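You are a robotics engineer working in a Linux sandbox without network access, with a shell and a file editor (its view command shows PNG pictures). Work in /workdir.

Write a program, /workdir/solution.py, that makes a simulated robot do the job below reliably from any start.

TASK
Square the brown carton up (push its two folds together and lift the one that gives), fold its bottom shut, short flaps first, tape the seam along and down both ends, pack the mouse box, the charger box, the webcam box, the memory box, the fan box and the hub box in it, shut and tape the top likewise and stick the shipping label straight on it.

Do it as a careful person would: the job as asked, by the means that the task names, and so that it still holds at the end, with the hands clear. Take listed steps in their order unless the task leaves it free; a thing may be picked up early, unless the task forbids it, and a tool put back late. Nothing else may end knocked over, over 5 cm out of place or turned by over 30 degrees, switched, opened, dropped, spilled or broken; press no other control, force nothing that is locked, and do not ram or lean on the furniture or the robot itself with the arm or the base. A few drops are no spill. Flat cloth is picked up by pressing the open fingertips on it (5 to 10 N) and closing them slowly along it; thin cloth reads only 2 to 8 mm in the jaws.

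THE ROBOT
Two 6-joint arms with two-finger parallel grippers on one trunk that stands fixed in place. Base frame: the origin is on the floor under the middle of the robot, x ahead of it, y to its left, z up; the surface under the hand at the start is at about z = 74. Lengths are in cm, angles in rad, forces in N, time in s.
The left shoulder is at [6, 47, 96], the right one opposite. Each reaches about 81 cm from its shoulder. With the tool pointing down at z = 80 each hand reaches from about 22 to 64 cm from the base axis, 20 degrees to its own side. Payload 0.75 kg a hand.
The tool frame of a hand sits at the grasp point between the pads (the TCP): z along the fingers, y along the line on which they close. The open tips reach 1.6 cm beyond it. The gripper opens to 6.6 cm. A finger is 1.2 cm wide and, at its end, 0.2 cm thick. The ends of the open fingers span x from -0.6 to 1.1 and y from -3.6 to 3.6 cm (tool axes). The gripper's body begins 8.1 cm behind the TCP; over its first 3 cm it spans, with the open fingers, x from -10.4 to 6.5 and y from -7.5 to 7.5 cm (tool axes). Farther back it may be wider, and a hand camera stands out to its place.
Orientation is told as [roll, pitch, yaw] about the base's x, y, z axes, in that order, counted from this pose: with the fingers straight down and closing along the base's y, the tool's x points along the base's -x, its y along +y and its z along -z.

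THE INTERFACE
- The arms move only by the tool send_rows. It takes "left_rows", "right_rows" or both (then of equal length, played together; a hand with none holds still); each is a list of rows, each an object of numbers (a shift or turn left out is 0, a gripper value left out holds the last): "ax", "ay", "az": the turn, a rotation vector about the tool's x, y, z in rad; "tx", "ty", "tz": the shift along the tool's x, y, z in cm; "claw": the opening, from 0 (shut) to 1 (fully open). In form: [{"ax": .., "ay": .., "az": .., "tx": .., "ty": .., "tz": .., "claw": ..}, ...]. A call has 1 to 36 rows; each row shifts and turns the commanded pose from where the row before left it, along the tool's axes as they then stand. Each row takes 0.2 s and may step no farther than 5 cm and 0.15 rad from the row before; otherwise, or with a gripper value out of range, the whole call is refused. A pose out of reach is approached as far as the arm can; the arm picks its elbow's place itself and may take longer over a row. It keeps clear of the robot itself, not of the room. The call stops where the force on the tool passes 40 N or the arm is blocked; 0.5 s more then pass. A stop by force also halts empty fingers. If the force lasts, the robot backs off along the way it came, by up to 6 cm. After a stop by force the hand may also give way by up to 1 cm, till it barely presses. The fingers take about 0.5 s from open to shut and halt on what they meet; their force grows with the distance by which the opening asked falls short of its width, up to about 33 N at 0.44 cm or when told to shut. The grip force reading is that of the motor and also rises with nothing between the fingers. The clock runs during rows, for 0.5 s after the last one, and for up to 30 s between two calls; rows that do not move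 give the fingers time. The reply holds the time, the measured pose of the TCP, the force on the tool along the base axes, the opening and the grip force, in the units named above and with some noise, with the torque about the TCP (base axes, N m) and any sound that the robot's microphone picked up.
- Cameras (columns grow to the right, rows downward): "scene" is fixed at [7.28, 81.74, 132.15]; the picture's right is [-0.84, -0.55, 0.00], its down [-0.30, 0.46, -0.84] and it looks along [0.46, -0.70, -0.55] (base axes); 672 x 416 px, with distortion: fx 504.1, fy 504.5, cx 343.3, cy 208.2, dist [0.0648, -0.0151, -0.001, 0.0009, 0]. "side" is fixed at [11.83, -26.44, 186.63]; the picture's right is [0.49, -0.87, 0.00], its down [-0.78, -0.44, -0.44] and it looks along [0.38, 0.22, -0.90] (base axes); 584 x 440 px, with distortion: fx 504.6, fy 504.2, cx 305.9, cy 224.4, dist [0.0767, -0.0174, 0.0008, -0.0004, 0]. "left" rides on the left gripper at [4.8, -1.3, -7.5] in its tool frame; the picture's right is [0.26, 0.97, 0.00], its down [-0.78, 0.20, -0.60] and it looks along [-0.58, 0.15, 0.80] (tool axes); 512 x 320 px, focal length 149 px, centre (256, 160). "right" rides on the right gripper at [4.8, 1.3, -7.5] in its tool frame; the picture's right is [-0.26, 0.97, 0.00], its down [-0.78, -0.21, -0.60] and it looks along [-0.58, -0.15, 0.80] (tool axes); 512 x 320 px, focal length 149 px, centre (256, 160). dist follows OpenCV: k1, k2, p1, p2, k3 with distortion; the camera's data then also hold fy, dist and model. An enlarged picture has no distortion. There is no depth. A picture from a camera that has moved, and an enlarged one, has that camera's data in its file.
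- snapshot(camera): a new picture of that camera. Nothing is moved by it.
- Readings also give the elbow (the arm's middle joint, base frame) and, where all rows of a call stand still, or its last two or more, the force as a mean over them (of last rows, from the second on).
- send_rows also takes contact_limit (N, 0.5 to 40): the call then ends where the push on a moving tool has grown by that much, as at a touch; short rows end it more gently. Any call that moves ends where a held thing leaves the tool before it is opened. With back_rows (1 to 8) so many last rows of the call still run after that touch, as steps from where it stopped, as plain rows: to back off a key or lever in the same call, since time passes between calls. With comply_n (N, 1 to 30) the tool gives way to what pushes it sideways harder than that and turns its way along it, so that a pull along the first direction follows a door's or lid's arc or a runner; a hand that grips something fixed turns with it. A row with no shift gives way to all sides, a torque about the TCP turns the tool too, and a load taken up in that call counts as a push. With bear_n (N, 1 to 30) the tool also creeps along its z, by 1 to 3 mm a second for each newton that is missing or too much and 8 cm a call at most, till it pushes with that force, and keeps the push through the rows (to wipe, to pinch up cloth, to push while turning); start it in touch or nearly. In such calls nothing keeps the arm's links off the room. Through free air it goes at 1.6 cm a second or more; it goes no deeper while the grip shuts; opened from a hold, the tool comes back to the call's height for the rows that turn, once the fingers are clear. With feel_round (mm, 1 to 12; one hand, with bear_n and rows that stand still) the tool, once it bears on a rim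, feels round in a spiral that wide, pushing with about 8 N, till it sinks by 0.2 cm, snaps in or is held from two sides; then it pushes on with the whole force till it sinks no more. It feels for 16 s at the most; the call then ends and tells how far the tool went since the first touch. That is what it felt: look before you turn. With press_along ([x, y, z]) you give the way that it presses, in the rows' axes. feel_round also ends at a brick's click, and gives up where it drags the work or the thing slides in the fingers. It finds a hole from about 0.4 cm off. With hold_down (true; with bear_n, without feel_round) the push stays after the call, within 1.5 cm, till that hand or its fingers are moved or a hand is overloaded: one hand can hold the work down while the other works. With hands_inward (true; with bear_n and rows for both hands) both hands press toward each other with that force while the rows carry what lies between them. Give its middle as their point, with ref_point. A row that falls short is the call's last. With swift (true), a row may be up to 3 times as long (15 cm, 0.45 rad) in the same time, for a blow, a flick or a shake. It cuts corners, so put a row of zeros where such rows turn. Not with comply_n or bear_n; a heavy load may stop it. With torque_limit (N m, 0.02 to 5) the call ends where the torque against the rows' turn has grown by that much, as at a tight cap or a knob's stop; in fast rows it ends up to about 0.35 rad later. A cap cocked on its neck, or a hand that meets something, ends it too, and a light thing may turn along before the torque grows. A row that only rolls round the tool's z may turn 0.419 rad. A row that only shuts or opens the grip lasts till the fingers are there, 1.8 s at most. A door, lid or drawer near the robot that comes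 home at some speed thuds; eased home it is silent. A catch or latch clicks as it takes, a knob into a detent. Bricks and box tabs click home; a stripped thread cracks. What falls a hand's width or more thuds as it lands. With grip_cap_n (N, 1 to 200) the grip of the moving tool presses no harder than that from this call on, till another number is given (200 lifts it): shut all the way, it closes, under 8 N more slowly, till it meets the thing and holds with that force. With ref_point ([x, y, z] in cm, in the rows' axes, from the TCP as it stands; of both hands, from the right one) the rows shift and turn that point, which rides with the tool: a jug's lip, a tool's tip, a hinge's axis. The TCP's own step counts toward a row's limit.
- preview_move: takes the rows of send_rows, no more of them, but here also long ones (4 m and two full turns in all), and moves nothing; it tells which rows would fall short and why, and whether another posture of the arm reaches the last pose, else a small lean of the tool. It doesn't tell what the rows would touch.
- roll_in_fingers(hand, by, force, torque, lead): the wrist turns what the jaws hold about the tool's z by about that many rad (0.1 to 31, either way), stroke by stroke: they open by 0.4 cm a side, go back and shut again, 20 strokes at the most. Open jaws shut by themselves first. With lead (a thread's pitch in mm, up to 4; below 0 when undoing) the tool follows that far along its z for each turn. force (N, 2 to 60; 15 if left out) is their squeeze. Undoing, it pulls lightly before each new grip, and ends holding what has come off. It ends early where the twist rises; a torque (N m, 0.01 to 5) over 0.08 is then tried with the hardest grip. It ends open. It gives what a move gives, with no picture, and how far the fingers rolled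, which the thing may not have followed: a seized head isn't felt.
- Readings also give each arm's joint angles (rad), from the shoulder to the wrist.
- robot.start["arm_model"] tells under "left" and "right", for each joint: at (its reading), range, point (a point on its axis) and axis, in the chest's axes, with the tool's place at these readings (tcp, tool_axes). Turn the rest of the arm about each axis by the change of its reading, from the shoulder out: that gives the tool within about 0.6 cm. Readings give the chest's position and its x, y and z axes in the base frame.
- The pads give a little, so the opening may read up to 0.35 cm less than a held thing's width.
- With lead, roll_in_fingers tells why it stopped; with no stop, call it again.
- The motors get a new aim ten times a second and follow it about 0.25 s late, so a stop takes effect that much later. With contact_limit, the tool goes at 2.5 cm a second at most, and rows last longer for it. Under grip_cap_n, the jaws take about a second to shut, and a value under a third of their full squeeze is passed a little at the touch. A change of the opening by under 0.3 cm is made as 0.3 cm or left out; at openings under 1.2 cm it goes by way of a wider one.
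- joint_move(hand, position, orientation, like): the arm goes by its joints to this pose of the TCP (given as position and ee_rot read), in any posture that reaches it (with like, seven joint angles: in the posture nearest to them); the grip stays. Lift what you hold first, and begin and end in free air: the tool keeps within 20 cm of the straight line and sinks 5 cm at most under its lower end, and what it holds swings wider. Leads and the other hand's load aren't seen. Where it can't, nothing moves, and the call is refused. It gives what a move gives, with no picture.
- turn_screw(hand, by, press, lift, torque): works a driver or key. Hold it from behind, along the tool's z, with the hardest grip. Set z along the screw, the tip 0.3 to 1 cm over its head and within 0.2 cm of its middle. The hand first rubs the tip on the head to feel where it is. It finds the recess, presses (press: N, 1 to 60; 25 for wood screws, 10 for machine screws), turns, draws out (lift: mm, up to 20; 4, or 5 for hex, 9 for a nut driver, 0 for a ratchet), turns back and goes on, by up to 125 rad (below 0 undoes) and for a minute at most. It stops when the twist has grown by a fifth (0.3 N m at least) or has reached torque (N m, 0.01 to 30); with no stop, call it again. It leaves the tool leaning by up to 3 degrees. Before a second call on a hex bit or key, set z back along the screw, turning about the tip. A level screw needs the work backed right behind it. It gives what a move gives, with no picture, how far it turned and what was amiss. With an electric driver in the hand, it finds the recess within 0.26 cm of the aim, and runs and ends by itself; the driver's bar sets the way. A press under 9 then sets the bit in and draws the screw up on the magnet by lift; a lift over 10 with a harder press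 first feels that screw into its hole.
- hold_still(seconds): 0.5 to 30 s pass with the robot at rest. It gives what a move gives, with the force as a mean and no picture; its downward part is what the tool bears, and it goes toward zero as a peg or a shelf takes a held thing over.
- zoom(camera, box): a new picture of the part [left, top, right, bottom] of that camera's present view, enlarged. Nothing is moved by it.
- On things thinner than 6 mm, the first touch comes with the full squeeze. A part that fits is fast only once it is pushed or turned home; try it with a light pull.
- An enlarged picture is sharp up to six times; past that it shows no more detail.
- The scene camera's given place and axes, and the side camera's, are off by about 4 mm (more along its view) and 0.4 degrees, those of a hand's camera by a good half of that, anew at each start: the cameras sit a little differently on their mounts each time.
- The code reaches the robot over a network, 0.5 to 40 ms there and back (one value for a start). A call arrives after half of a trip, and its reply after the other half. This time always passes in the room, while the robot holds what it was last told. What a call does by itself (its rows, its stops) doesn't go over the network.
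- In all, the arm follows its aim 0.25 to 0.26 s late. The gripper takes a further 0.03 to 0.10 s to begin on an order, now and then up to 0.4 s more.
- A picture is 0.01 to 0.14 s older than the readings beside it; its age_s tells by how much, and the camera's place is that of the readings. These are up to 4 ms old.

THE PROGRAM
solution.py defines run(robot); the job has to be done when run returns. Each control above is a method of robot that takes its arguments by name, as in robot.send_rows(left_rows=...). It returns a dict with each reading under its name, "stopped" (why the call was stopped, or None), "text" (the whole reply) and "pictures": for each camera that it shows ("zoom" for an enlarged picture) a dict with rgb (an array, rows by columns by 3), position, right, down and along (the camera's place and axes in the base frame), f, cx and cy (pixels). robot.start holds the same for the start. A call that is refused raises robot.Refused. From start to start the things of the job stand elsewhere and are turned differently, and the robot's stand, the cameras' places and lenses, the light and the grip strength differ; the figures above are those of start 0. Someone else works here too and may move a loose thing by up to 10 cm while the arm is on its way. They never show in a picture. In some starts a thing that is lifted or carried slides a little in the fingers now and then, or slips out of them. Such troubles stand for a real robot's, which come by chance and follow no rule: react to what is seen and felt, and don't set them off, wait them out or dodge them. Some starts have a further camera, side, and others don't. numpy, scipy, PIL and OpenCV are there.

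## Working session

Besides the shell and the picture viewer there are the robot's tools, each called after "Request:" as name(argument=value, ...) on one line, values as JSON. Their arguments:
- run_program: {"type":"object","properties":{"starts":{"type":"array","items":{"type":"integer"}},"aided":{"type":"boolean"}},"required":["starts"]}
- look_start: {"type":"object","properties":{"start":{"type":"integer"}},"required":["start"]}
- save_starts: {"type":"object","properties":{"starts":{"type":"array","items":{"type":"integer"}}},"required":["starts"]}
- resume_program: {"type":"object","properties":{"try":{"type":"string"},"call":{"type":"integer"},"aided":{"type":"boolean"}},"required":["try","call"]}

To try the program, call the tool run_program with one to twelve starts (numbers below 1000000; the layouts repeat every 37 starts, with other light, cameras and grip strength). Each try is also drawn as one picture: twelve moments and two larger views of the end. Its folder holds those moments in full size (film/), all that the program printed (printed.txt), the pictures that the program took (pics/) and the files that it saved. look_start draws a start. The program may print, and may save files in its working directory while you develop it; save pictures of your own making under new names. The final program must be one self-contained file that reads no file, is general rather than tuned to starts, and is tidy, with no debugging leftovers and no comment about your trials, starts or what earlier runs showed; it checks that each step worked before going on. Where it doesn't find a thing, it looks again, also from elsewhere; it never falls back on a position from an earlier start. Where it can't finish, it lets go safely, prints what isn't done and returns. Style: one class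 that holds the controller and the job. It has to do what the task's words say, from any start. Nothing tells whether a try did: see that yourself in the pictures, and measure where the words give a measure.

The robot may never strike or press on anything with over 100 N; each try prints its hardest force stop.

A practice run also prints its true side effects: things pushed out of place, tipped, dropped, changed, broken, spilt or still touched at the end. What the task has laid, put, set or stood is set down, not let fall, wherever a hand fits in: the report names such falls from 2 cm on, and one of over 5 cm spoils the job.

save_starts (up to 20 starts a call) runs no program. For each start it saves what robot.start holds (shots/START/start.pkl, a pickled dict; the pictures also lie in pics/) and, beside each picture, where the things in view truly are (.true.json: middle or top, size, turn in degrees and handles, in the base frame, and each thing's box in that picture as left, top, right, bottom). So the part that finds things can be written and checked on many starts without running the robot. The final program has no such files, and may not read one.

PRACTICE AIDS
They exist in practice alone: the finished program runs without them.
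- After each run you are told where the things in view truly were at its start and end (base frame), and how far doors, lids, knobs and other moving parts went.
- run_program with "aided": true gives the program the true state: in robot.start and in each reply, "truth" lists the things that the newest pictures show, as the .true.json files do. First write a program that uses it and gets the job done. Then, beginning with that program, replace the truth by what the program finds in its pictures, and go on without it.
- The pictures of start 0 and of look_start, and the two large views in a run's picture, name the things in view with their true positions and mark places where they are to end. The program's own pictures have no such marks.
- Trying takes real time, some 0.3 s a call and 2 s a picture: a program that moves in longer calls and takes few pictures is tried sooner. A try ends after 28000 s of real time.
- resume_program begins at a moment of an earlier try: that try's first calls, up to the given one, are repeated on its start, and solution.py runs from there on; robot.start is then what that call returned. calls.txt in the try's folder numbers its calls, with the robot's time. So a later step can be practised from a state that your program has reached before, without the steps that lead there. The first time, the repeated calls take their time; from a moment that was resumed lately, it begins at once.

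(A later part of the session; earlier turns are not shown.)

```bash
cd /workdir && cat p/c_see*
```

```text
# ---------------------------------------------------------------- seeing

def view_of(camera, picture, joints, hidden):
    """A picture without distortion, with the solids that may hide things in it."""
    u, _, vt = np.linalg.svd(np.column_stack([picture['right'], picture['down'], picture['along']]))
    return SimpleNamespace(camera=camera, joints=joints, rgb=picture['rgb'], told=(vec(*picture['position']), u @ vt),
                           focal=picture['f'], middle=vec(picture['cx'], picture['cy']), hidden=hidden, pose=None,
                           size=vec(*picture['rgb'].shape[1::-1]), shades=np.log(picture['rgb'].astype('f4') + 30))


def camera_pose(view, error):
    """Where the camera truly stood, given the error of its arm or of its mount."""
    if view.joints is None:
        return view.told[0] + error[:3], turn(error[3:]) @ view.told[1]
    place, axes = compose(inverse(forward(view.camera, view.joints)[0]), view.told)
    return compose(forward(view.camera, view.joints, error)[0], (place + error[12:15], turn(error[15:]) @ axes))


def project(view, points):
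    local = (points - view.pose[0]) @ view.pose[1]
    return local[..., :2] / np.maximum(local[..., 2:], 1e-3) * view.focal + view.middle


def within(view, pixels):
    return ((pixels > 1) & (pixels < view.size - 2)).all(-1)


def in_sight(view, points, solids=NOTHING):
    return within(view, project(view, points)) & ~crossed(view.pose[0], points, np.vstack([view.hidden, solids]))


def sample(image, pixels, outside=0):
    flat = pixels.reshape(-1, pixels.shape[-2], 2).clip(-999, 9999).astype('f4')
    values = cv2.remap(image, flat, None, cv2.INTER_LINEAR, borderValue=outside)
    return values.reshape(pixels.shape[:-1] + image.shape[2:])


def shadow(view, solids):
    """The pixels that the solids cover."""
    mask = np.zeros(view.rgb.shape[:2], 'u1')
    for ends in corners(solids[distances(view.pose[0][None], solids)[:, 0] > .5]):
        points = np.linspace(*ends[BOX_EDGES.T], 12).reshape(-1, 3)
        points = points[(points - view.pose[0]) @ view.pose[1][:, 2] > 1]
        if len(points) > 2:
            cv2.fillConvexPoly(mask, cv2.convexHull(project(view, points).astype('i4')), 1)
    return mask > 0


def between(values, low, high, soft):
    return np.clip(np.minimum(values - low, high - values) / soft + .5, 0, 1)


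# Ranges of hue, saturation and brightness, in a picture that is balanced so that the table looks like WOOD.
WOOD = vec(.5, .41, .325)
ANY_HUE = -99, 299
COLOURS = {'hub': [(ANY_HUE, (-1, .5), (-1, .21)), (ANY_HUE, (-1, .17), (0, .45))], 'white': [(ANY_HUE, (-1, .19), (.42, 9))],
           'fan': [((-30, 14), (.3, 2), (.2, 9))], 'memory': [((80, 175), (.16, 2), (.1, 9))],
           'webcam': [((40, 70), (.5, 2), (.3, 9))], 'mouse': [((190, 255), (.2, 2), (.15, 9))],
           'card': [((32, 62), (.22, .62), (.2, 9))], 'gun': [((-30, 14), (.35, 2), (.2, 9)), ((10, 44), (.56, 2), (.2, 9))]}
COLOUR_OF = {'charger': 'white', 'feeder': 'white', 'label': 'white', 'lying': 'card', 'tube': 'card', 'crate': 'card'}


def balanced(view):
    """The picture's hue, saturation and brightness."""
    hsv = cv2.cvtColor(cv2.GaussianBlur(view.rgb.astype('f4'), (0, 0), 1.2) * (WOOD / view.wood).astype('f4'), cv2.COLOR_RGB2HSV)
    return wrap(hsv[..., 0] - 90, 360) + 90, hsv[..., 1], hsv[..., 2]


def evidence(view, item, others):
    """For each pixel: from -1 to 1, whether it has the thing's colour, and whether it is in sight."""
    channels = balanced(view)
    like = np.max([np.prod([between(c, *r, soft) for c, r, soft in zip(channels, ranges, (4, .1, .1))], 0)
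                   for ranges in COLOURS[COLOUR_OF.get(item.kind, item.kind)]], 0)
    eye, points = view.pose[0], lattice(solids_of(item), 4)
    in_line, in_front = (crossings(eye, points, others, reach).any(1) for reach in (9, 1 - 1 / norm(points - eye)))
    sight = ~shadow(view, view.hidden)
    return np.dstack([np.where(shadow(view, others[in_front | ~in_line]), -.5, 2 * like - 1) * sight, sight]).astype('f4')


def grid(middle, half_x, half_y, step):
    x, y = (np.arange(-(half // step), half // step + 1) * step for half in (half_x, half_y))
    return middle + np.dstack(np.meshgrid(x, y)) @ np.eye(3)[:2]


def spots(item, views, images, half_x, half_y):
    """The places round the thing's own where there is a patch of its colour and size."""
    painted = placed(shape(item.kind, item.angles)[2], item.pose)
    ends = corners(painted).reshape(-1, 3)
    middle, size = ends.mean(0), np.sqrt(np.ptp(ends[:, :2], axis=0).prod()) / 2.5
    points = grid(middle, half_x + size, half_y + size, 1.)
    colour, sight = np.sum([sample(image, project(view, points)) for view, image in zip(views, images)], 0).transpose(2, 0, 1)
    colour = (colour - .3) / (sight + .3)
    patch = cv2.morphologyEx(colour, cv2.MORPH_TOPHAT, np.ones((int(2.2 * size) * 2 + 1,) * 2, 'u1'))
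    patch = cv2.GaussianBlur(patch, (0, 0), size * .7)
    peaks = np.flatnonzero((patch == cv2.dilate(patch, np.ones((7, 7), 'u1'))) & (patch > .2 * patch.max()))
    return item.pose[0] - middle + points.reshape(-1, 3)[peaks[np.argsort(-patch.flat[peaks])[:16]]]


def search(item, views, images, radius, turns):
    """The thing, shifted and turned on the level to where its outline best fits its colour."""
    _, edges, painted = shape(item.kind, item.angles)
    edges = edges[::max(1, len(edges) // 120)]
    shifts = grid(0 * UP, radius, radius, max(.5, radius / 8)).reshape(-1, 3)
    score, seen = np.zeros((2, len(turns), len(shifts)))
    for view, image in zip(views, images):
        for i, angle in enumerate(turns):
            pose = item.pose[0], turn(UP * angle) @ item.pose[1]
            ends = edges @ pose[1].T + pose[0]
            aside = max(.55, radius / 8) * unit(np.cross(ends[:, 1] - ends[:, 0], ends[:, 0] - view.pose[0]))
            points = np.vstack([ends.mean(1) + aside, ends.mean(1) - aside])
            inside = crossed(view.pose[0], points, placed(painted, pose), 9)
            rim = np.tile(inside[:len(ends)] != inside[len(ends):], 2)
            if rim.any():
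                values = sample(image, project(view, points[rim] + shifts[:, None]))
                score[i] += values[..., 0] @ (2. * inside[rim] - 1) / rim.sum()
                seen[i] += values[..., 1].mean(1)
    score /= seen + .3
    i, j = np.unravel_index(score.argmax(), score.shape)
    return thing(item.kind, item.pose[0] + shifts[j], 0, item.angles, turn(UP * turns[i]) @ item.pose[1]), score[i, j]


def world_edges(item):
    return shape(item.kind, item.angles)[1] @ item.pose[1].T + item.pose[0]


def edge_marks(view, ends, solids, reach):
    """Across each edge that is in sight: where, in cm from it, the picture has edges, and how clear they are."""
    eye = view.pose[0]
    probes = np.linspace(ends[:, 0], ends[:, 1], 7, axis=1)[:, 1:-1]
    pixels = project(view, probes)
    scale = view.focal / np.maximum((ends.mean(1) - eye) @ view.pose[1][:, 2], 1)
    along = (pixels[:, -1] - pixels[:, 0])
    index = np.flatnonzero(within(view, pixels).all(1) & (norm(along) > np.maximum(2.5, .3 * scale)))
    points = probes[index, ::2].reshape(-1, 3)
    covered = crossed(eye, points, grown(solids, -np.minimum(.04, solids[:, 1] / 2)), 1 - .1 / norm(points - eye))
    index = index[~(covered | crossed(eye, points, view.hidden)).reshape(-1, 3).any(1)]
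    if not len(index):
        return None
    normal, scale = unit(along[index]) @ [[0, 1], [-1, 0]], scale[index]
    step = np.maximum(reach / 14, .6 / scale)
    offsets = np.arange(-16, 17) * step[:, None]
    grid = pixels[index, :, None] + (normal * scale[:, None])[:, None, None] * offsets[:, None, :, None]
    profile = sample(view.shades, grid.clip(0, view.size - 1)).mean(1)
    contrast = norm(profile[:, 2:] - profile[:, :-2])
    before, peak, after = contrast[:, :-2], contrast[:, 1:-1], contrast[:, 2:]
    fine = .5 * (after - before) / np.maximum(2 * peak - before - after, 1e-6)
    clear = ((peak > before) & (peak >= after)) * peak ** 2 / (peak ** 2 + .07 ** 2)
    return SimpleNamespace(view=view, index=index, pixels=project(view, ends[index].mean(1)), normal=normal / scale[:, None],
                           offsets=offsets[:, 2:-2] + fine.clip(-.5, .5) * step[:, None], clear=clear,
                           noise=np.hypot(.07, .5 / scale))


def edge_shifts(marks, ends):
    return np.concatenate([((project(m.view, ends[m.index].mean(1)) - m.pixels) * m.normal).sum(1) for m in marks])


def fit(item, views, others, freedom, reaches=(1., .5)):
    """The thing, moved within its freedom till its edges lie on those of the pictures.

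    Its quality is the share of the edges in sight that were found, its doubt the uncertainty that is left.
    """
    free = np.flatnonzero(freedom)
    basis = np.diag(freedom)[free]
    moved, best = np.zeros(len(free)), item
    for reach in reaches:
        ends, solids = world_edges(best), np.vstack([solids_of(best), others])
        marks = [m for m in (edge_marks(view, ends, solids, reach) for view in views) if m]
        if not marks:
            return SimpleNamespace(**{**vars(item), 'quality': 0., 'doubt': freedom + 9, 'marks': []})
        slopes = np.column_stack([edge_shifts(marks, world_edges(nudged(item, moved @ basis + 1e-3 * b))) / 1e-3 for b in basis])
        offsets, clear, noise = (np.concatenate([getattr(m, key) for m in marks]) for key in ('offsets', 'clear', 'noise'))
        step = np.zeros(len(free))
        for width in np.r_[np.geomspace(reach / 2.5, .04, 8), .04, .04]:
            spread = np.hypot(width, noise)
            chance = clear * np.exp(-.5 * ((offsets - (slopes @ step)[:, None]) / spread[:, None]) ** 2)
            total = chance.sum(1)
            target, weight = (chance * offsets).sum(1) / (total + 1e-9), total / (total + .15) / spread ** 2
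            normal = slopes.T @ (slopes * weight[:, None]) + np.eye(len(free))
            step = np.linalg.solve(normal, slopes.T @ (weight * target) - moved)
        moved += step
        best = nudged(item, moved @ basis)
    best.quality = np.average(np.minimum(total / .6, 1), weights=1 / noise)
    best.doubt = np.zeros(len(freedom))
    best.doubt[free] = freedom[free] * np.sqrt(np.diag(np.linalg.inv(normal)))
    best.marks = marks, target, weight
    return best


ON_TABLE = vec(2, 2, 0, 0, 0, .3)
ALL_ROUND = np.radians(np.arange(-180, 180, 12))
HALF_ROUND = np.radians(np.arange(-90, 90, 12))


def polished(match, views, others, freedom):
    """The best of the fits that begin a little off this one."""
    sizes = np.r_[[.8] * 3, [.09] * 3, [.2] * len(match.angles)]
    hops = [hop * times for hop in np.diag(sizes)[freedom > .05 * sizes] for times in ((1, -1, 2, -2) if hop[6:].any() else (1, -1))]
    for _ in range(3):
        if match.quality > .94:
            break
        other = max((fit(nudged(match, hop), views, others, freedom) for hop in hops), key=lambda other: other.quality)
        if other.quality < match.quality + .02:
            break
        match = other
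    return match


def best_match(item, views, others, freedom, half=None):
    """The thing as the pictures show it, near its own place or, with a half size, in a field round that."""
    images = [evidence(view, item, others) for view in views]
    radius, little = 2.5 if item.kind in BOXES else 4, np.radians(np.arange(-16, 17, 4))

    def rated(match):
        match.colour = search(match, views, images, 0, [0])[1]
        match.rating = match.quality + match.colour / 2
        return match.rating + .06 * (half is None and norm(match.pose[0] - item.pose[0]) < .7)

    def guesses():
        if half is None:
            yield from (item, search(item, views, images, radius, little)[0])
        for place in () if half is None else spots(item, views, images, *half):
            near = [i for i, view in enumerate(views) if within(view, project(view, place))] or [0]
            some = [views[i] for i in near], [images[i] for i in near]
            guess = thing(item.kind, place, 0, item.angles, item.pose[1])
            guess = search(guess, *some, 2 * radius, ALL_ROUND if item.kind == 'gun' else HALF_ROUND)[0]
            yield search(guess, *some, radius, little)[0]

    matches = []
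    for count, guess in enumerate(guesses(), 1):
        matches = sorted(matches + [fit(guess, views, others, freedom)], key=rated)[-1:]
        if count >= 3 and matches[0].rating > 1.1:
            break
    return max(matches + [polished(match, views, others, freedom) for match in matches], key=rated, default=None)


# ---------------------------------------------------------------- calibration

CALIBRATION_POSTURES = np.array([PARK, (-.18, .11, 2.12, 1.65, 1.09, 1.41), (1.04, .9, .57, -.32, 2.02, .35),
                                 (.92, -.7, 2.8, -1.78, .63, -.44), (1.11, .8, .62, -.9, 1.55, -2.23),
                                 (.08, .31, 1.61, .48, 1.46, -1.15), (1.38, .47, 1.72, 1.66, -1.16, 1.22)])
ARM_SPREAD = np.r_[np.radians([1, 1, 1, 4, 3, 4]), .5, .5, .2, np.radians([.4] * 3), [.2] * 3, np.radians([.23] * 3)]
MOUNT_SPREAD = np.r_[[.4] * 3, np.radians([.4] * 3)]
SLOPE = mix(UP, AHEAD, np.radians(30))
FEATURE_PLANES = ((vec(70, 35, TABLE) + 36 * SLOPE, -SLOPE, (70, 38), 9), (vec(75, 60, 76), -AHEAD, (120, 55), 7))


def features(view, corner, down, size, scale):
    """Features of the picture as it falls on a plane: their places on it, rays, descriptors and sizes."""
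    plane = np.array([-ACROSS, down]) / scale
    pixels = project(view, corner + np.dstack(np.meshgrid(*(np.arange(n * scale) for n in size))) @ plane)
    image = sample(cv2.cvtColor(view.rgb, cv2.COLOR_RGB2GRAY), pixels)
    sift = cv2.SIFT_create(1500, contrastThreshold=.02, enable_precise_upscale=True)
    mask = cv2.erode(within(view, pixels).astype('u1'), np.ones((9, 9), 'u1'))
    points = list({point.pt: point for point in sift.detect(image, mask)}.values())
    if len(points) < 6:
        return None
    for point in points:
        point.angle = 0
    points, descriptors = sift.compute(image, points)
    places = corner + np.array([point.pt for point in points]) @ plane
    return (places, unit((places - view.pose[0]) @ view.pose[1]),
            np.sqrt(descriptors / descriptors.sum(1, keepdims=True)), np.log([point.size for point in points]))


def matched_rays(views):
    """Rays of two views that meet the same feature: rows of both views' numbers and both rays."""
    rows = []
    for plane in FEATURE_PLANES:
        found = [(i, f) for i, f in enumerate(features(view, *plane) for view in views) if f]
        for (i, a), (j, b) in itertools.combinations(found, 2):
            cost = 2 - 2 * a[2] @ b[2].T
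            cost[(norm(a[0][:, None] - b[0]) > 10) | (np.abs(a[3][:, None] - b[3]) > .5)] = 9
            partner, two = cost.argmin(1), np.partition(cost, 1, axis=1)[:, :2]
            good = (cost.argmin(0)[partner] == np.arange(len(cost))) & (two[:, 0] < .6 * np.minimum(two[:, 1], .5))
            if good.sum() >= 6:
                rows.append(np.c_[np.tile([i, j], (good.sum(), 1)), a[1][good], b[1][partner[good]]])
    return np.vstack(rows) if rows else np.zeros((0, 8))


def ray_misses(views, rays):
    """The angle by which the rays of each pair pass each other."""
    eyes, axes = (np.array(part) for part in zip(*(view.pose for view in views)))
    i, j = rays[:, :2].astype(int).T
    first, second = np.einsum('nij,nj->ni', axes[i], rays[:, 2:5]), np.einsum('nij,nj->ni', axes[j], rays[:, 5:])
    a, b = np.cross(eyes[j] - eyes[i], first), np.cross(eyes[j] - eyes[i], second)
    return (a * second).sum(1) / (np.hypot(norm(a), norm(b)) + 1e-3)


def adjust(views, errors, rays, widths, fitted=()):
    """The errors of arms and mounts that make the rays meet and the edges of things on the table fit."""
    spread = {c: ARM_SPREAD if c in HANDS else MOUNT_SPREAD for c in errors}
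    bounds = np.cumsum([len(s) for s in spread.values()])
    state = np.concatenate([errors[c] / spread[c] for c in errors] + [np.zeros(3 * len(fitted))])
    edge_weight = [item.marks[2] / 2 for item in fitted]

    def misses(state):
        *parts, moves = np.split(state, bounds)
        errors.update({c: part * spread[c] for c, part in zip(errors, parts)})
        for view in views:
            view.pose = camera_pose(view, errors[view.camera])
        out = [ray_misses(views, rays)]
        for item, (x, y, yaw) in zip(fitted, moves.reshape(-1, 3)):
            ends = world_edges(nudged(item, np.r_[x, y, 0, 0, 0, yaw / 5, 0 * item.angles]))
            out.append(edge_shifts(item.marks[0], ends) - item.marks[1])
        return np.concatenate(out)

    for width in widths:
        miss = misses(state)
        slopes = np.column_stack([(misses(state + 1e-4 * e) - miss) / 1e-4 for e in np.eye(len(state))])
        step = 0 * state
        for _ in range(5):
            rest = (miss + slopes @ step)[:len(rays)]
            weight = np.concatenate([1 / (1 + (rest / width) ** 2) ** 2 / (2 * width) ** 2] + edge_weight)
            step = -np.linalg.solve(slopes.T @ (slopes * weight[:, None]) + np.eye(len(state)), slopes.T @ (weight * miss) + state)
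        state = state + step
    return (np.abs(misses(state)[:len(rays)]) < .004).sum()
```

```bash
cd /workdir && cat p/d_poses* && cat tail.py && cat build
```

```text
# ---------------------------------------------------------------- where the hands go
# These poses are in the axes of the thing that is worked on. A side is 1 for the left hand and -1
# for the right one. The angles of walls, flaps and the tape gun are in degrees here.

def at_fold(side, along, height, lean):
    """Open fingers at a fold of the flat carton, leaning away from it."""
    return fingertips(vec(along, 0, height), mix(-UP, side * AHEAD, lean), -side * AHEAD)


def under_wall(angle, radius=13., push=0.):
    """Open fingers behind the wall that rises from the flat carton."""
    along, _, height = radius * mix(AHEAD, UP, np.radians(angle))
    return at_fold(-1, HALF_LENGTH - push + along, CARD + height, min(1.1, .55 + .35 * np.radians(angle)))


def pinning(height, back=0.):
    """Shut fingers that hold the lying carton down by its lowest flap."""
    way = mix(ACROSS, AHEAD, .4)
    return fingertips(vec(-2, -12.1, height) - back * way, mix(-UP, way, .87), -UP)


def pinching(side, back=0.):
    """Fingers round the upper flap of the tube's left wall."""
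    axes = axes_from(mix(-UP, side * AHEAD, .6), -side * AHEAD)
    return vec(-4 * side, 8.15 + .22 * back, 11.4) - back * axes[:, 2], axes


def beside_flap(hinge, out, angle, radius, proud):
    """A point off the outer face of a flap that has turned inward by the angle."""
    return hinge + radius * mix(UP, -out, np.radians(angle)) + proud * mix(out, UP, np.radians(angle))


def at_short_corner(side, angle, radius=5., across=5.8):
    """Shut fingers behind a short flap, near the wall that the other hand holds."""
    out = -side * AHEAD
    point = beside_flap(vec(-10.9 * side, across, SHORT_HINGE), out, angle, radius, .45)
    return fingertips(point, .35 * ACROSS - UP - (.45 if angle < 126 else .2) * out, -ACROSS)


def at_short_middle(side, angle):
    """Shut fingers behind the middle of a short flap: the far one for the left hand."""
    point = beside_flap(vec(10.9 * side, -.5 * side, SHORT_HINGE), side * AHEAD, angle, 5.5, .5)
    return fingertips(point, mix(-UP, -side * ACROSS, .45), -side * ACROSS)


def leaning(side, point, lean=1.):
    """Shut fingers that lean out to their own side, flat face down."""
    return fingertips(point, mix(-UP, -side * ACROSS, lean), -AHEAD)


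def behind_long_flap(side, angle, radius, down=0.):
    return leaning(side, beside_flap(vec(-2, 7.85 * side, LONG_HINGE - down), side * ACROSS, angle, radius, .33))


def inside_long_flap(side, angle):
    point = beside_flap(vec(0, 7.85 * side, LONG_HINGE), side * ACROSS, angle, 6, -.35)
    return leaning(side, point, .3 - .12 * np.radians(angle))


def at_long_edge(side, angle):
    """A finger's face against the free edge of a long flap that is spread outward."""
    lean = np.interp(angle, (-90, -60, -30), (.8, .58, .4))
    edge = beside_flap(vec(-2, 8.15 * side, LONG_HINGE), side * ACROSS, angle, FLAP, 0)
    return leaning(side, edge + 3 * mix(-UP, -side * ACROSS, lean - .26), lean)


def clamping(side, point, roll, gap):
    """Open fingertips square on a long wall, beside the point."""
    axes = turn(ACROSS * (roll + .15)) @ axes_from(-side * ACROSS, -UP)
    return point + side * (HALF_WIDTH + CARD + gap + TIP) * ACROSS, axes


def shoving(gap):
    """Open fingertips low on the left wall."""
    return fingertips(vec(0, 8.6 + gap, -.6), -ACROSS - .36 * UP, -UP)


AT_HANDLE = vec(-4.8, -1.7, 0), DOWNWARD


def rolling(along, height, tilt, skew=0.):
    """The tape gun, hanging with its roller over the seam; the skew sets in as it tilts back."""
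    axes = turn(UP * skew * max(0, tilt - 35) / 25) @ axes_from(-ACROSS, mix(-UP, AHEAD, np.radians(tilt)))
    return vec(along, 0, LID + height) - axes @ ROLLER, axes


def reared(pull, pitch, swing):
    """The tape gun in the axes of its place: raised on its tip, pulled along, and swung round its roll."""
    tip, raised = ROLLER + vec(.65, 0, -2.9), turn(pitch * ACROSS)
    axes = turn(-swing * UP) @ raised
    return tip + pull + raised @ (ROLL - tip) - axes @ ROLL, axes


# The way of the label's near end: off the feeder, and down on the carton round the place of its far edge.
LABEL_EDGE = vec(5.7, -4.05, LID)
PEELING = [vec(along - 4.3, 0, rise) for along, rise in ((-4, 7), (-3, 0), (0, 0), (0, 1.1), (.7, 3), (2.5, 7), (4, 13))]
LAYING = [LABEL_EDGE + radius * mix(-AHEAD, UP, np.radians(angle))
          for angle, radius in ((65, 15), (55, 12), (47, 9.8), (35, 9.8), (22, 9.7), (11.5, 9.5))]


def at_label(point, swing):
    """Fingers above and below the near end of a label."""
    axes = axes_from(mix(AHEAD, -UP, .6), -ACROSS) @ turn(ACROSS * swing)
    return point - TIP * axes[:, 2], axes


def gripping(size, flip, lift, shift, tilt=0., roll=0., skew=0.):
    """Fingers round a box, and their opening; None if they do not fit it so."""
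    across = size[(flip + 1) % 2]
    need = across / np.cos(skew) + 1.3 * abs(np.tan(skew)) + 1.6 * abs(np.tan(roll))
    axes = turn(UP * (flip * SQUARE + skew)) @ turn(AHEAD * roll) @ turn(ACROSS * tilt) @ DOWNWARD
    opening = min(FULL_OPENING, need + 1.8)
    height = max(lift, .35 + .6 * abs(axes[2, 0]) + opening / 2 * abs(axes[2, 1]), size[2] - 2.2)
    if need > 6.15 or height + across / 2 * abs(axes[2, 1]) > size[2] - .6:
        return None
    tip = (height - size[2] / 2) * UP - shift * mix(AHEAD, ACROSS, flip * SQUARE)
    return (tip - TIP * axes[:, 2], axes), opening


def awkwardness(lean):
    return np.abs(lean) @ (1, 3, 2)


LEANS = sorted(np.radians(list(itertools.product((0, -12, 12, -24, 24, -35, 35, -45, 45, -52, 52), (0, -8, 8, -15, 15),
                                                 (0, -12, 12, -24, 24)))), key=awkwardness)

# How each box is packed, in this order: where the middle of its bottom comes to lie, the way of its
# long side, the way that it leans in the hand and by how many degrees, and where it is held (height
# and shift). The low boxes lie at the ends, under the short flaps.
PACKING = {name: SimpleNamespace(place=vec(*place), way=way, out=out, lean=np.radians(lean), lift=lift, shift=shift, aside=aside)
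           for name, place, way, out, lean, lift, shift, aside in (
               ('hub', (6.2, 3.3, 0), ACROSS, AHEAD, 25, 1.1, -2.2, 0),
               ('fan', (7.15, -4, 0), ACROSS, AHEAD, 25, 1.1, 1.3, 0),
               ('memory', (-6.5, -1.5, 0), ACROSS, -AHEAD, 25, .8, 0, 0),
               ('webcam', (0, 5.5, 0), -AHEAD, ACROSS, 15, 3.2, 1.8, -1.2),
               ('mouse', (0, -3.05, -.2), ACROSS, AHEAD, 0, 1.6, 0, 1.4),
               ('charger', (0, -2.5, 3.6), ACROSS, AHEAD, 0, 1.2, 0, 0))}
FLOOR = -4.4


def packed(name):
    """The pose in the carton at which a box is let go: on its inner edge, if it leans."""
    plan, size = PACKING[name], BOXES[name]
    lean = turn(np.cross(plan.out, UP) * plan.lean)
    edge = plan.place + FLOOR * UP - size[1] / 2 * plan.out
    return edge + lean @ (size[1] * plan.out + size[2] * UP) / 2, lean @ turn(UP * heading(plan.way))



# ======================= DEV TAIL
import pickle, sys, time, traceback, re, os
np.set_printoptions(precision=2, suppress=True, linewidth=190)
LOG = open('log.txt', 'w', buffering=1)
JL = open('joints.txt', 'w', buffering=1)
def log(*a): print(*a, file=LOG)
def caller():
    f = sys._getframe(2); out = []
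    while f and len(out) < 3:
        n = f.f_code.co_name
        if n not in ('move', 'play', 'find', 'spot', 'move_gun', 'wrapped', 'run', 'work', '<lambda>', 'call', 'attempt'): out.append('%s:%d' % (n, f.f_lineno))
        if n == 'wrapped': break
        f = f.f_back
    return ' '.join(out)
class Proxy:
    def __init__(s, r): s.r = r; s.n = 0; s.start = r.start; s.Refused = r.Refused; s.T = {}; s.t = 0; s.fresh = {}
    def __getattr__(s, k):
        def call(**kw):
            try: out = getattr(s.r, k)(**kw)
            except s.Refused as e: log('  REFUSED', k, str(e)[:200]); raise
            s.n += 1; s.t = out.get('t', s.t)
            for t in out.get('truth') or []: s.T[t['name']] = t; s.fresh[t['name']] = s.n
            for l in out['text'].split('\n'):
                if 'heard' in l or 'out of reach' in l: log('   ', s.n, l[:160])
            if out.get('stopped'): log('  STOPPED', s.n, out['stopped'])
            return out
        return call
def truth_of(P, name, item):
    T = P.robot.T; ok = lambda n: n in T and P.robot.fresh[n] > P.robot.n - 6
    def d(c, yaw, per):
        return 'err %s %.1f' % (item.pose[0] - c, np.degrees(wrap(heading(item.pose[1][:, 0]) - np.radians(yaw), per)))
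    if name in BOXES and ok(name + ' box'):
        t = T[name + ' box']; return d(t['centre'], t['yaw'], SQUARE) + ' tilt %s' % t.get('tilt')
    if name == 'gun' and ok('red tape gun'): t = T['red tape gun']; return d(t['centre'], t['yaw'], 2 * np.pi) + ' tilt %s' % t.get('tilt')
    if name in ('feeder', 'label') and ok('shipping label'): t = T['shipping label']; return d(t['centre'], t['yaw'], SQUARE)
    if name == 'carton':
        s = ''
        if ok('brown carton'):
            t = T['brown carton']; s = 'T %s %s' % (t['centre'], t['yaw'])
            if item.kind == 'lying': s = d(t['centre'], t['yaw'], SQUARE)
            else:
                c = [compose(item.pose, (k * HALF_WIDTH * mix(ACROSS, AHEAD, item.angles[0]) + k * .15 * ACROSS, np.eye(3)))[0] for k in (1, -1)]
                c = min(c, key=lambda c: norm(c - t['centre'])); s = 'err %s %.1f' % (c - t['centre'], np.degrees(wrap(heading(item.pose[1][:, 0]) - np.radians(t['yaw']), SQUARE)))
        return s + ' ' + ' '.join('%s%s=%.0f' % (n.split()[2][0] + n.split()[2][1], n.split()[3][0], t['now']) for n, t in sorted(T.items()) if 'now' in t and 'carton' in n and ok(n))
    return ''
def overlay(views, items, name):
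    ims = []
    for v in views[:8]:
        im = v.rgb[..., ::-1].copy()
        for it in items:
            e = world_edges(it); m = edge_marks(v, e, solids_of(it), .5)
            for a, b in project(v, e[m.index]) if m else (): cv2.line(im, tuple((a * 16).astype(int).tolist()), tuple(((a + .6 * (b - a)) * 16).astype(int).tolist()), (255, 0, 255), 1, cv2.LINE_AA, 4)
        ims.append(cv2.resize(im, (int(330 * im.shape[1] / im.shape[0]), 330), interpolation=cv2.INTER_AREA))
    if ims: cv2.imwrite(name + '.jpg', np.hstack(ims))
def show(item): return '%s %s yaw %.1f%s' % (item.kind, item.pose[0], np.degrees(heading(item.pose[1][:, 0])), ' %s' % np.degrees(item.angles).round() if len(item.angles) else '')
def keep(views):
    return [SimpleNamespace(**{**vars(v), 'shades': None, 'rgb': cv2.imencode('.jpg', v.rgb, [1, 97])[1]}) for v in views]
def bare(it): return thing(it.kind, it.pose[0], 0, it.angles, it.pose[1])
def dump(s, f): pickle.dump(({**{k: v for k, v in vars(s).items() if k not in ('robot', 'last')}, 'things': {n: bare(t) for n, t in s.things.items()}}, s.robot.n), open(f, 'wb'))
class Dev(Packer):
    def spot(s, name, item, views, *a, **k):
        global best_match
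        real, got = best_match, []
        def spy(*a, **k): got.append(real(*a, **k)); return got[-1]
        best_match = spy
        try: m = super().spot(name, item, views, *a, **k)
        finally: best_match = real
        g = m or got[-1]; tag = 'f%04d_%s' % (s.robot.n, name)
        if g:
            log('  ', s.robot.n, 'spot' if m else 'MISS', name, show(g), 'q%.2f c%.2f' % (g.quality, getattr(g, 'colour', 0)), 'moved %.1f' % norm(g.pose[0] - item.pose[0]), '|', truth_of(s, name, g), '|', caller())
            if len(views) < 9: overlay(views, [g], tag)
        else: log('  ', s.robot.n, 'NOTHING', name)
        if (len(views) < 9 or not m) and OPT.get('keep'): pickle.dump((name, bare(item), keep(views), a, s.solids(name), s.robot.T), open(tag + '.pkl', 'wb'))
        return m
    def look(s, *a, **k):
        s.last = super().look(*a, **k); return s.last
    def gauge(s, hand, *a, **k):
        name = s.arm[hand].held; before = s.arm[hand].grasp; it = s.things[name]; old = thing(it.kind, it.pose[0], 0, it.angles, it.pose[1])
        out = super().gauge(hand, *a, **k); g = s.arm[hand].grasp; tag = 'f%04d_held' % s.robot.n
        log('  ', s.robot.n, 'gauge', name, 'slid', before[1].T @ (g[0] - before[0]), np.degrees(turn_of(before[1].T @ g[1])).round(1), 'w %.2f' % s.width(hand), '|', truth_of(s, name, s.things[name]), '|', caller())
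        overlay(s.last, [s.things[name]], tag)
        if OPT.get('keep'): pickle.dump((name, old, keep(s.last), a, s.solids(name), s.robot.T), open(tag + '.pkl', 'wb'))
        return out
    def check_tape(s):
        views = []; look = s.look
        s.look = lambda *a, **k: (views.append(look(*a, **k)), views[-1])[1]
        def tracer(frame, ev, arg):
            if frame.f_code.co_name != 'check_tape': return None
            if ev == 'return' and 'excess' in frame.f_locals: log('   tape', np.max(frame.f_locals['excess'], 0))
            return tracer
        sys.settrace(tracer)
        try: super().check_tape()
        finally:
            sys.settrace(None); del s.look
            if len(views) > 1: overlay([v for v in views[0] if v.camera == RIGHT] + views[1], [], 'f%04d_tape' % s.robot.n)
    def play(s, paths, *a, **k):
        try: return super().play(paths, *a, **k)
        finally:
            for h in paths: a = s.arm[h]; JL.write(' '.join([str(s.robot.n), h, sys._getframe(1).f_code.co_name, str(a.load)] + ['%.5f' % x for x in np.r_[a.wish, s.joints(h), a.way, a.bias]]) + '\n')
            if OPT.get('v', 1): log('    .', s.robot.n, 't%.0f' % s.robot.t, ' '.join('%s %s lag%s F%s w%.2f%s' % (h[0], s.at(h)[0].round(1), s.lag(h).round(1), np.round(s.reading[h + '_force']), s.width(h), ' T%.2f h%.1f' % (s.reading[h + '_torque'][1], s.roller_height()) if s.arm[h].held == 'gun' else '') for h in paths), caller())
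            if OPT.get('film') and s.robot.n >= OPT['film'] and sys._getframe(1).f_code.co_name != 'settle':
                n = s.robot.n; overlay(Packer.look(s, np.mean([s.at(h)[0] for h in paths], 0), OPT.get('rad', 12)), [], 'f%04d_film' % n); s.robot.n = n
            if s.robot.n >= OPT.get('stop', 1e9): raise SystemExit
    def recover(s):
        if OPT.get('tries') == 0: raise SystemExit
        s.last = None
        log('RECOVER', s.robot.n)
        try: return super().recover()
        except Exception as e:
            dump(s, 'e%d.pkl' % s.robot.n); log('ERROR rec', s.robot.n, repr(e), ['%s:%d' % (x.name, x.lineno) for x in traceback.extract_tb(e.__traceback__)[1:] if x.name not in ('play', 'spot')]); raise
    def steps(s):
        def wrap_step(i, title, step):
            def wrapped():
                s.last = None
                if i not in s.saved: dump(s, 's%d.pkl' % i)
                s.saved.append(i)
                log('STEP', i, title, 'wood_end %s y0 %.0f' % (s.wood_end, s.flat_place[0][1]) if i == 1 else '', 'call', s.robot.n, 't %.0f' % s.robot.t, 'real %.0f' % (time.time() - T0))
                try: return step()
                except Exception as e:
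                    dump(s, 'e%d.pkl' % s.robot.n); log('ERROR', i, s.robot.n, repr(e), ['%s:%d' % (x.name, x.lineno) for x in traceback.extract_tb(e.__traceback__)[1:] if x.name not in ('play', 'spot')]); raise
            return title, wrapped
        return [wrap_step(i, *st) for i, st in enumerate(super().steps())][OPT.get('from', 0):OPT.get('to', 99)]
T0 = time.time()
def run(robot):
    P = Proxy(robot)
    if 'state' in OPT:
        p = Dev.__new__(Dev); d, P.n = pickle.load(open(OPT['state'], 'rb')); p.gun_home = None; vars(p).update(d); p.robot = P; p.resumed = True
    else:
        if OPT.get('noside'): P.start = {**P.start, 'pictures': {k: v for k, v in P.start['pictures'].items() if k != 'side'}}
        p = Dev(P)
    p.saved = []
    try:
        if 'pre' in OPT: exec(open('/workdir/x/%s.py' % OPT['pre']).read(), {**globals(), 's': p})
        p.work()
    except SystemExit: log('stopped as asked')
    except Exception as e: log('ABORT', traceback.format_exc()[-900:] if not isinstance(e, RuntimeError) else e)
    log('END call', P.n, 't %.0f' % P.t, 'real %.0f' % (time.time() - T0))
#!/usr/bin/env python3
"""./build [final] [run=069_start4 from=3] [to=5] [keep=1] [stop=N] [pre=code]"""
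import sys,glob,pickle,re
src=''.join(open(f).read().rstrip('\n')+'\n\n\n' for f in sorted(glob.glob('/workdir/p/[a-z]_*.py')))
src=re.sub(r'\n\n\n(    # -----)',r'\n\n\1',src).rstrip('\n')+'\n'
O={}
for a in sys.argv[1:]:
    k,_,v=a.partition('='); O[k]=int(v) if v.isdigit() else v
if 'final' not in O:
    if 'run' in O:
        O['state']='/workdir/runs/%s/s%d.pkl'%(O['run'],O['from']); print('resume',O['run'],'call',pickle.load(open(O['state'],'rb'))[1])
    if 'tries' in O: src=re.sub(r'RETRIES = \d+','RETRIES = %d'%O['tries'],src)
    src+=open('/workdir/tail.py').read()+'OPT = %r\n'%O
compile(src,'solution.py','exec'); open('/workdir/solution.py','w').write(src)
```

```bash
cd /workdir && cat p/e_arms*
```

```text
# ---------------------------------------------------------------- the robot at work

TABLE_TOP = np.array([block((10, -90, 70), (110, 90, TABLE))])
BACKDROP = np.array([block((72, -90, TABLE), (110, 90, 130))])
CARRYING_HEIGHT = 93.
RETRIES = 3


def finger_points(opening):
    return np.array([(x * (.6 + .29 * back), side * (opening / 2 + outer * (.25 + .27 * back)), TIP - back)
                     for back in (0, 1.2, 2.5, 4, 5.5, 7.1) for x in (-1, 0, 1) for side in (-1, 1) for outer in (0, 1)])


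BODY_POINTS = lattice(HAND_BODY, 3.8)


def hand_points(pose, opening):
    return pose[0] + np.vstack([finger_points(opening), BODY_POINTS]) @ pose[1].T


def gap_between(points, solids):
    return distances(points, solids).min(initial=99)


def steps_needed(start, end, speed):
    turned = norm(turn_of(end[1] @ start[1].T))
    return int(max(norm(end[0] - start[0]) / (.2 * speed), turned / min(.12, .012 * speed))) + 1


def straight(start, end, count):
    """Poses in even steps after the start, up to the end."""
    spin = turn_of(end[1] @ start[1].T)
    return [(start[0] + share * (end[0] - start[0]), turn(share * spin) @ start[1]) for share in np.arange(1, count + 1) / count]


def filled(poses):
    return poses[:1] + [pose for start, end in zip(poses, poses[1:]) for pose in straight(start, end, steps_needed(start, end, 15))]


def apart(first, second):
    """How far two poses differ; a tenth of a radian counts as a centimetre."""
    return max(norm(first[0] - second[0]), 10 * norm(turn_of(first[1] @ second[1].T)))


def lifted(pose, height):
    return at_height(pose[0], height), pose[1]


class Packer:
    """Keeps what is known of the arms, the cameras and the things, and does the job step by step."""

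    def __init__(self, robot):
        self.robot, self.reading, self.cameras = robot, robot.start, robot.start['pictures']
        self.error = {camera: np.zeros(len(NO_ERROR) if camera in HANDS else 6) for camera in self.cameras}
        self.mount = {camera: view_of(camera, picture, None, None).told for camera, picture in self.cameras.items()}
        self.arm = {hand: SimpleNamespace(held=None, grasp=None, load=0., way=np.zeros(6)) for hand in HANDS}
        for hand in HANDS:
            self.mount[hand] = compose(inverse(forward(hand, self.joints(hand))[0]), self.mount[hand])
            self.take_over(hand)
        self.things, self.wood = {}, {}
        self.wood_end = self.gun_home = self.handle_width = self.swing = None
        self.flat_place = self.stand_place = self.tape_place = self.packing_place = None

    # ------------------------------------------------------------ moving

    def joints(self, hand):
        return np.delete(self.reading[hand + '_joint angles'], 2) * MIRROR[hand]

    def width(self, hand):
        return self.reading[hand + '_width']

    def tool(self, hand, joints):
        return forward(hand, joints, self.error[hand])[0]

    def at(self, hand):
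        return self.tool(hand, self.joints(hand))

    def aim(self, hand):
        return self.tool(hand, self.arm[hand].wish)

    def lag(self, hand):
        """How far the tool is kept from its aim."""
        return self.at(hand)[0] - self.aim(hand)[0]

    def take_over(self, hand):
        """Goes on from where the arm is."""
        arm = self.arm[hand]
        arm.wish, arm.bias, arm.synced = self.joints(hand), np.zeros(6), False
        arm.command = forward(hand, arm.wish)[0]

    def sync(self, hand):
        """In free air, brings the arm by its joints to the commanded pose that is kept here."""
        arm = self.arm[hand]
        (place, axes), arm.synced = arm.command, False
        with contextlib.suppress(self.robot.Refused):
            self.reading = self.robot.joint_move(hand=hand, position=place.tolist(), like=np.insert(arm.wish * MIRROR[hand], 2, 0).tolist(),
                                                 orientation=Rotation.from_matrix(axes @ DOWNWARD).as_euler('xyz').tolist())
            arm.synced = not self.reading['stopped']

    def row(self, hand, joints):
        """The row that brings the arm to these joint angles, for all its sag and friction."""
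        arm = self.arm[hand]
        sag, friction = sag_and_friction(hand, joints, arm.load)
        arm.way = np.clip(arm.way + 4 * (joints - arm.wish) / friction, -1, 1)
        arm.bias, arm.wish = arm.bias * np.exp(-1.5 * np.abs(joints - arm.wish).max()), joints
        shift, axes = compose(inverse(arm.command), forward(hand, joints - sag + arm.way * friction + arm.bias)[0])
        spin = turn_of(axes)
        share = 1 / max(1, norm(shift) / 4.95, norm(spin) / .148)
        arm.command = compose(arm.command, (share * shift, turn(share * spin)))
        return dict(zip(('tx', 'ty', 'tz', 'ax', 'ay', 'az'), (share * np.r_[shift, spin]).tolist()))

    def play(self, paths, opening=None):
        """Sends the arms along equally long lists of joint angles."""
        for start in range(0, max(map(len, paths.values())), 36):
            rows = {hand + '_rows': [self.row(hand, joints) for joints in path[start:start + 36]] for hand, path in paths.items()}
            for hand_rows in rows.values() if opening is not None else ():
                hand_rows[0]['claw'] = float(np.clip(opening / FULL_OPENING, 0, 1))
            self.reading = self.robot.send_rows(**rows)
            for hand, arm in self.arm.items():
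                if arm.held:
                    self.things[arm.held].pose = compose(self.at(hand), arm.grasp)
            if self.reading['stopped'] or 'out of reach' in self.reading['text']:
                for hand in paths:
                    self.take_over(hand)
                raise RuntimeError(f"the arm stopped short ({self.reading['stopped'] or 'out of reach'})")

    def wait(self, seconds):
        self.reading = self.robot.hold_still(seconds=seconds)

    def grip(self, hand, opening):
        self.play({hand: [self.arm[hand].wish] * 4}, opening)

    def hold(self, hand, name, load=0.):
        arm = self.arm[hand]
        arm.held, arm.grasp, arm.load = name, compose(inverse(self.at(hand)), self.things[name].pose), load

    def release(self, hand, opening):
        self.arm[hand].held, self.arm[hand].load = None, 0.
        self.grip(hand, opening)

    def holding(self, hand, pose):
        """The tool pose that gives the held thing this pose."""
        return compose(pose, inverse(self.arm[hand].grasp))

    def settle(self, *hands, within=.2):
        """In free air, trims the command till the tools are at their aims."""
        for _ in range(3):
            astray = [hand for hand in hands if norm(self.lag(hand)) > within
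                      or norm(turn_of(self.at(hand)[1].T @ self.aim(hand)[1])) > .015]
            if not astray:
                return
            for hand in astray:
                arm = self.arm[hand]
                miss = arm.wish - self.joints(hand)
                miss *= np.abs(miss) > .0012
                way = np.where(miss, np.sign(miss), arm.way)
                caution = .3 * (way - arm.way) * sag_and_friction(hand, arm.wish, arm.load)[1]
                arm.bias, arm.way = arm.bias + miss.clip(-.03, .03) - caution, way
            self.play({hand: [self.arm[hand].wish] * 2 for hand in astray})

    def track(self, hand, poses, joints):
        """The joint angles for a run of close poses; None if the arm cannot follow it."""
        path = [joints]
        for pose in poses:
            path.append(backward(hand, pose, self.error[hand], path[-1]))
            if path[-1] is None or np.abs(path[-1] - path[-2]).max() > .9:
                return None
        return path[1:]

    def posture(self, hand, poses):
        """Joint angles at the first pose from which the arm can go through them all; None if there are none."""
        first = backward(hand, poses[0], self.error[hand], margin=-9)
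        if first is None:
            return None
        flipped = np.r_[first[:3], wrap(first[3] + np.pi), -first[4], wrap(first[5] + np.pi)]
        run = filled(poses)
        paths = (self.track(hand, run, joints) for joints in (first, flipped))
        return next((path[0] for path in paths if path), None)

    def move(self, goals, speed=15., frame=(np.zeros(3), np.eye(3))):
        """Takes the tools through their lists of poses, in straight lines and in step."""
        runs = {hand: [self.aim(hand)] for hand in goals}
        for poses in zip(*goals.values()):
            ends = dict(zip(goals, (compose(frame, pose) for pose in poses)))
            count = max(steps_needed(runs[hand][-1], ends[hand], speed) for hand in goals)
            for hand in goals:
                runs[hand] += straight(runs[hand][-1], ends[hand], count)
        paths = {hand: self.track(hand, run[1:], self.arm[hand].wish) for hand, run in runs.items()}
        if None in paths.values():
            raise RuntimeError('a pose is out of reach')
        self.play(paths)

    def solids(self, *without):
        return np.vstack([NOTHING] + [solids_of(item) for name, item in self.things.items() if name not in without])

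    def arm_solids(self, hand):
        return arm_solids(hand, self.joints(hand), self.error[hand], self.width(hand))

    def obstacles(self, hand):
        other = RIGHT if hand == LEFT else LEFT
        return np.vstack([TABLE_TOP, BACKDROP, PLATFORM, self.arm_solids(other), self.solids(self.arm[hand].held)])

    def joint_line(self, hand, start, end):
        """Joint angles in even steps that fit in rows."""
        count = int(np.abs(end - start).max() / .125) + 1
        while True:
            path = list(np.linspace(start, end, count + 1))
            poses = [self.tool(hand, joints) for joints in path]
            worst = max(max(norm(a[0] - b[0]) / 4.2, norm(turn_of(a[1].T @ b[1])) / .125) for a, b in zip(poses, poses[1:]))
            if worst <= 1:
                return path[1:]
            count = int(count * worst) + 1

    def route(self, hand, goal):
        """Joint angles that lead to the goal, clear of all that is known."""
        arm, obstacles = self.arm[hand], self.obstacles(hand)
        carried = [lattice(placed(shape(self.things[arm.held].kind, ())[0], arm.grasp), 3)] if arm.held else []
        local = np.vstack([finger_points(self.width(hand)), BODY_POINTS] + carried)

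        def gaps(joints):
            (place, axes), elbow, wrist, _ = forward(hand, joints, self.error[hand])
            return np.minimum(distances(place + local @ axes.T, obstacles).min(1),
                              distances(np.linspace(elbow, wrist, 7), obstacles).min(1) - 5)

        def above(joints):
            pose = self.tool(hand, joints)
            inward = unit(at_height(SHOULDER[hand] - pose[0], 0))
            ways = 6 * UP, 14 * UP + 4 * inward, 24 * UP + 10 * inward, 8 * UP - 8 * pose[1][:, 2], 10 * UP - 3 * inward
            found = (backward(hand, shifted(pose, way), self.error[hand], joints) for way in ways)
            return [()] + [(tuple(joints),) for joints in found if joints is not None]

        @functools.lru_cache(None)
        def leg(start, end, margin):
            path = self.joint_line(hand, vec(*start), vec(*end))
            return path if all((gaps(joints) >= np.minimum(margin, least)).all() for joints in path) else None

        least = np.minimum(gaps(arm.wish), gaps(goal)) - .3
        middle, dice = (arm.wish + goal) / 2, np.random.default_rng(0)
        vias = [PARK * MIRROR[hand]] + [np.clip(middle - vec(0, .4, 0, 0, 0, 0) + dice.normal(0, .4, 6), LOWEST + .1, HIGHEST - .1)
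                                        for _ in range(12)]
        routes = [(tuple(arm.wish), *out, *via, *back, tuple(goal)) for out, via, back in
                  itertools.product(above(arm.wish), [()] + [(tuple(via),) for via in vias], above(goal))]
        routes.sort(key=lambda stops: norm(np.diff(stops, axis=0) * (2, 2, 2, 1, 1, .5)).sum())
        for margin, stops in itertools.product((3, 1.3, .2), routes):
            if all(leg(*ends, margin) for ends in zip(stops, stops[1:])):
                return [joints for ends in zip(stops, stops[1:]) for joints in leg(*ends, margin)]
        raise RuntimeError('the arm finds no free way')

    def pass_straight_wrist(self, hand, path):
        """Rows cannot steer the wrist while it is straight, so the arm goes by its joints there."""
        for joints in path:
            self.row(hand, joints)
        self.sync(hand)
        if not self.arm[hand].synced:
            self.take_over(hand)
            raise RuntimeError('the arm does not get past its straight wrist')

    def travel(self, hand, goal, opening=None):
        if np.abs(goal - self.arm[hand].wish).max() > 1e-3 or opening is not None:
            for bent, part in itertools.groupby(self.route(hand, goal) + [goal], lambda joints: joints is goal or abs(joints[4]) > .25):
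                if bent:
                    self.play({hand: list(part)}, opening)
                else:
                    self.pass_straight_wrist(hand, part)
        if not self.arm[hand].synced:
            self.sync(hand)

    def approach(self, hand, poses, frame=(np.zeros(3), np.eye(3)), opening=None):
        """Travels to the first pose, in a posture from which the others can be followed."""
        goal = self.posture(hand, [compose(frame, pose) for pose in poses])
        if goal is None:
            raise RuntimeError('a pose is out of reach')
        self.travel(hand, goal, opening)

    def park(self, *hands):
        for hand in hands:
            self.travel(hand, PARK * MIRROR[hand])
```

```bash
cd /workdir && cat sm; cat sl; cat /tmp/c.sh; cat px; ls x; grep -n "tape \[" -A2 runs/088_start10/log.txt | head -20; grep -n "tape \[" -A2 runs/088_start12/log.txt | head; grep -h "tape \[" -A1 runs/088_start17/log.txt runs/088_start21/log.txt
```

```text
#!/bin/bash
# summary of all starts of the newest (or given) run
R=${1:-$(ls -t /workdir/runs | head -1 | cut -d_ -f1)}
for d in $(ls -d /workdir/runs/${R}_* | sort -t_ -k2.6n); do echo "== $(basename $d): $(grep STEP $d/log.txt | tail -1 | cut -c1-60) | $(tail -1 $d/log.txt | cut -c1-60)"; grep -E "ERROR|STOPPED|REFUSED|MISS|NOTHING|Traceback|Error:|out of reach" $d/log.txt | grep -v ABORT | cut -c1-${W:-230} | head -${N:-6}; done
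#!/bin/bash
# ./sl RUN STEP [v]: log of one step
d=$(ls -d /workdir/runs/$1* | head -1)
awk -v s="$2" '/^STEP/{on=($2==s)} on' $d/log.txt | { [ -n "$3" ] && cat || grep -v "^    \."; } | sed -E 's/ +/ /g; s/\[ /[/g; s/ \]/]/g' | cut -c1-${W:-210}
c () 
{ 
    ./sl $1 $2 v | awk -v a=$3 -v b=$4 '{n=($1=="."?$2:$1)+0} n>=a&&n<=b' | sed -E 's/ [a-z_<>]+:[0-9]+ [a-z_<>]+:[0-9]+$//' | cut -c1-${5:-170}
}
#!/bin/bash
cd /workdir; f=$1; shift; PYTHONPATH=$PYTHONPATH:/workdir python3 x/$f.py "$@"
c1.py
cp.py
drag.py
e1.py
e2.py
e3.py
g0.py
g1.py
guns.py
h2.py
h3.py
hc.py
hub.py
i1.py
insp.py
lab.py
p1.py
pin.py
q4.py
tl.py
vt.py
252:   tape [0.12 0.15 0.17 0.29 0.29 0.3  0.18 0.17 0.18 0.19 0.19 0.19 0.2  0.19 0.2  0.21 0.21 0.25]
253-STEP 6 turn the carton over  call 358 t 560 real 419
254-    . 359 t565 l [39.4 11.6 97.8] lag[-0.   0.2  0. ] F[1. 0. 3.] w5.30 travel:1051 approach:1062 hover:1154
--
534:   tape [0.26 0.22 0.2  0.02 0.   0.   0.25 0.25 0.25 0.25 0.25 0.25 0.27 0.29 0.31 0.32 0.32 0.33]
535-ERROR 16 751 RuntimeError('the tape does not run all along the seam and down both ends') ['tape_seam:1827', 'check_tape:2055', 'check_tape:1801']
536-RECOVER 751
--
615:   tape [ 0.23  0.22  0.21  0.02  0.   -0.    0.25  0.25  0.25  0.26  0.26  0.27  0.27  0.29  0.31  0.32  0.31  0.33]
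616-ERROR 16 848 RuntimeError('the tape does not run all along the seam and down both ends') ['tape_seam:1827', 'check_tape:2055', 'check_tape:1801']
617-RECOVER 848
--
698:   tape [0.24 0.21 0.2  0.02 0.   0.   0.25 0.25 0.25 0.25 0.25 0.27 0.28 0.3  0.31 0.32 0.31 0.33]
699-ERROR 16 947 RuntimeError('the tape does not run all along the seam and down both ends') ['tape_seam:1827', 'check_tape:2055', 'check_tape:1801']
700-RECOVER 947
247:   tape [0.11 0.09 0.13 0.18 0.2  0.2  0.19 0.17 0.17 0.17 0.18 0.18 0.19 0.22 0.23 0.25 0.27 0.28]
248-STEP 6 turn the carton over  call 353 t 561 real 415
249-    . 354 t566 l [39.7 11.1 97.8] lag[-0.1 -0.1  0. ] F[1. 1. 2.] w5.25 travel:1051 approach:1062 hover:1154
--
521:   tape [0.3  0.18 0.   0.16 0.2  0.07 0.24 0.24 0.24 0.24 0.24 0.25 0.25 0.26 0.26 0.26 0.28 0.29]
522-ERROR 16 740 RuntimeError('the tape does not run all along the seam and down both ends') ['tape_seam:1827', 'check_tape:2055', 'check_tape:1801']
523-RECOVER 740
--
604:   tape [0.3  0.17 0.   0.16 0.19 0.19 0.25 0.24 0.24 0.24 0.23 0.24 0.24 0.25 0.26 0.27 0.28 0.28]
605-ERROR 16 840 RuntimeError('the tape does not run all along the seam and down both ends') ['tape_seam:1827', 'check_tape:2055', 'check_tape:1801']
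   tape [0.31 0.21 0.22 0.2  0.22 0.22 0.3  0.3  0.31 0.31 0.32 0.32 0.32 0.32 0.31 0.3  0.28 0.29]
STEP 6 turn the carton over  call 393 t 592 real 437
--
   tape [0.31 0.24 0.24 0.2  0.21 0.2  0.33 0.33 0.34 0.34 0.34 0.34 0.34 0.33 0.33 0.32 0.32 0.28]
STEP 17 peel the label off  call 750 t 1049 real 774
--
   tape [0.29 0.08 0.1  0.34 0.32 0.3  0.28 0.28 0.28 0.28 0.28 0.28 0.32 0.31 0.33 0.35 0.35 0.38]
STEP 6 turn the carton over  call 353 t 546 real 411
--
   tape [0.3  0.22 0.22 0.23 0.22 0.19 0.33 0.34 0.34 0.33 0.34 0.33 0.34 0.36 0.37 0.38 0.38 0.39]
STEP 17 peel the label off  call 705 t 994 real 736
```

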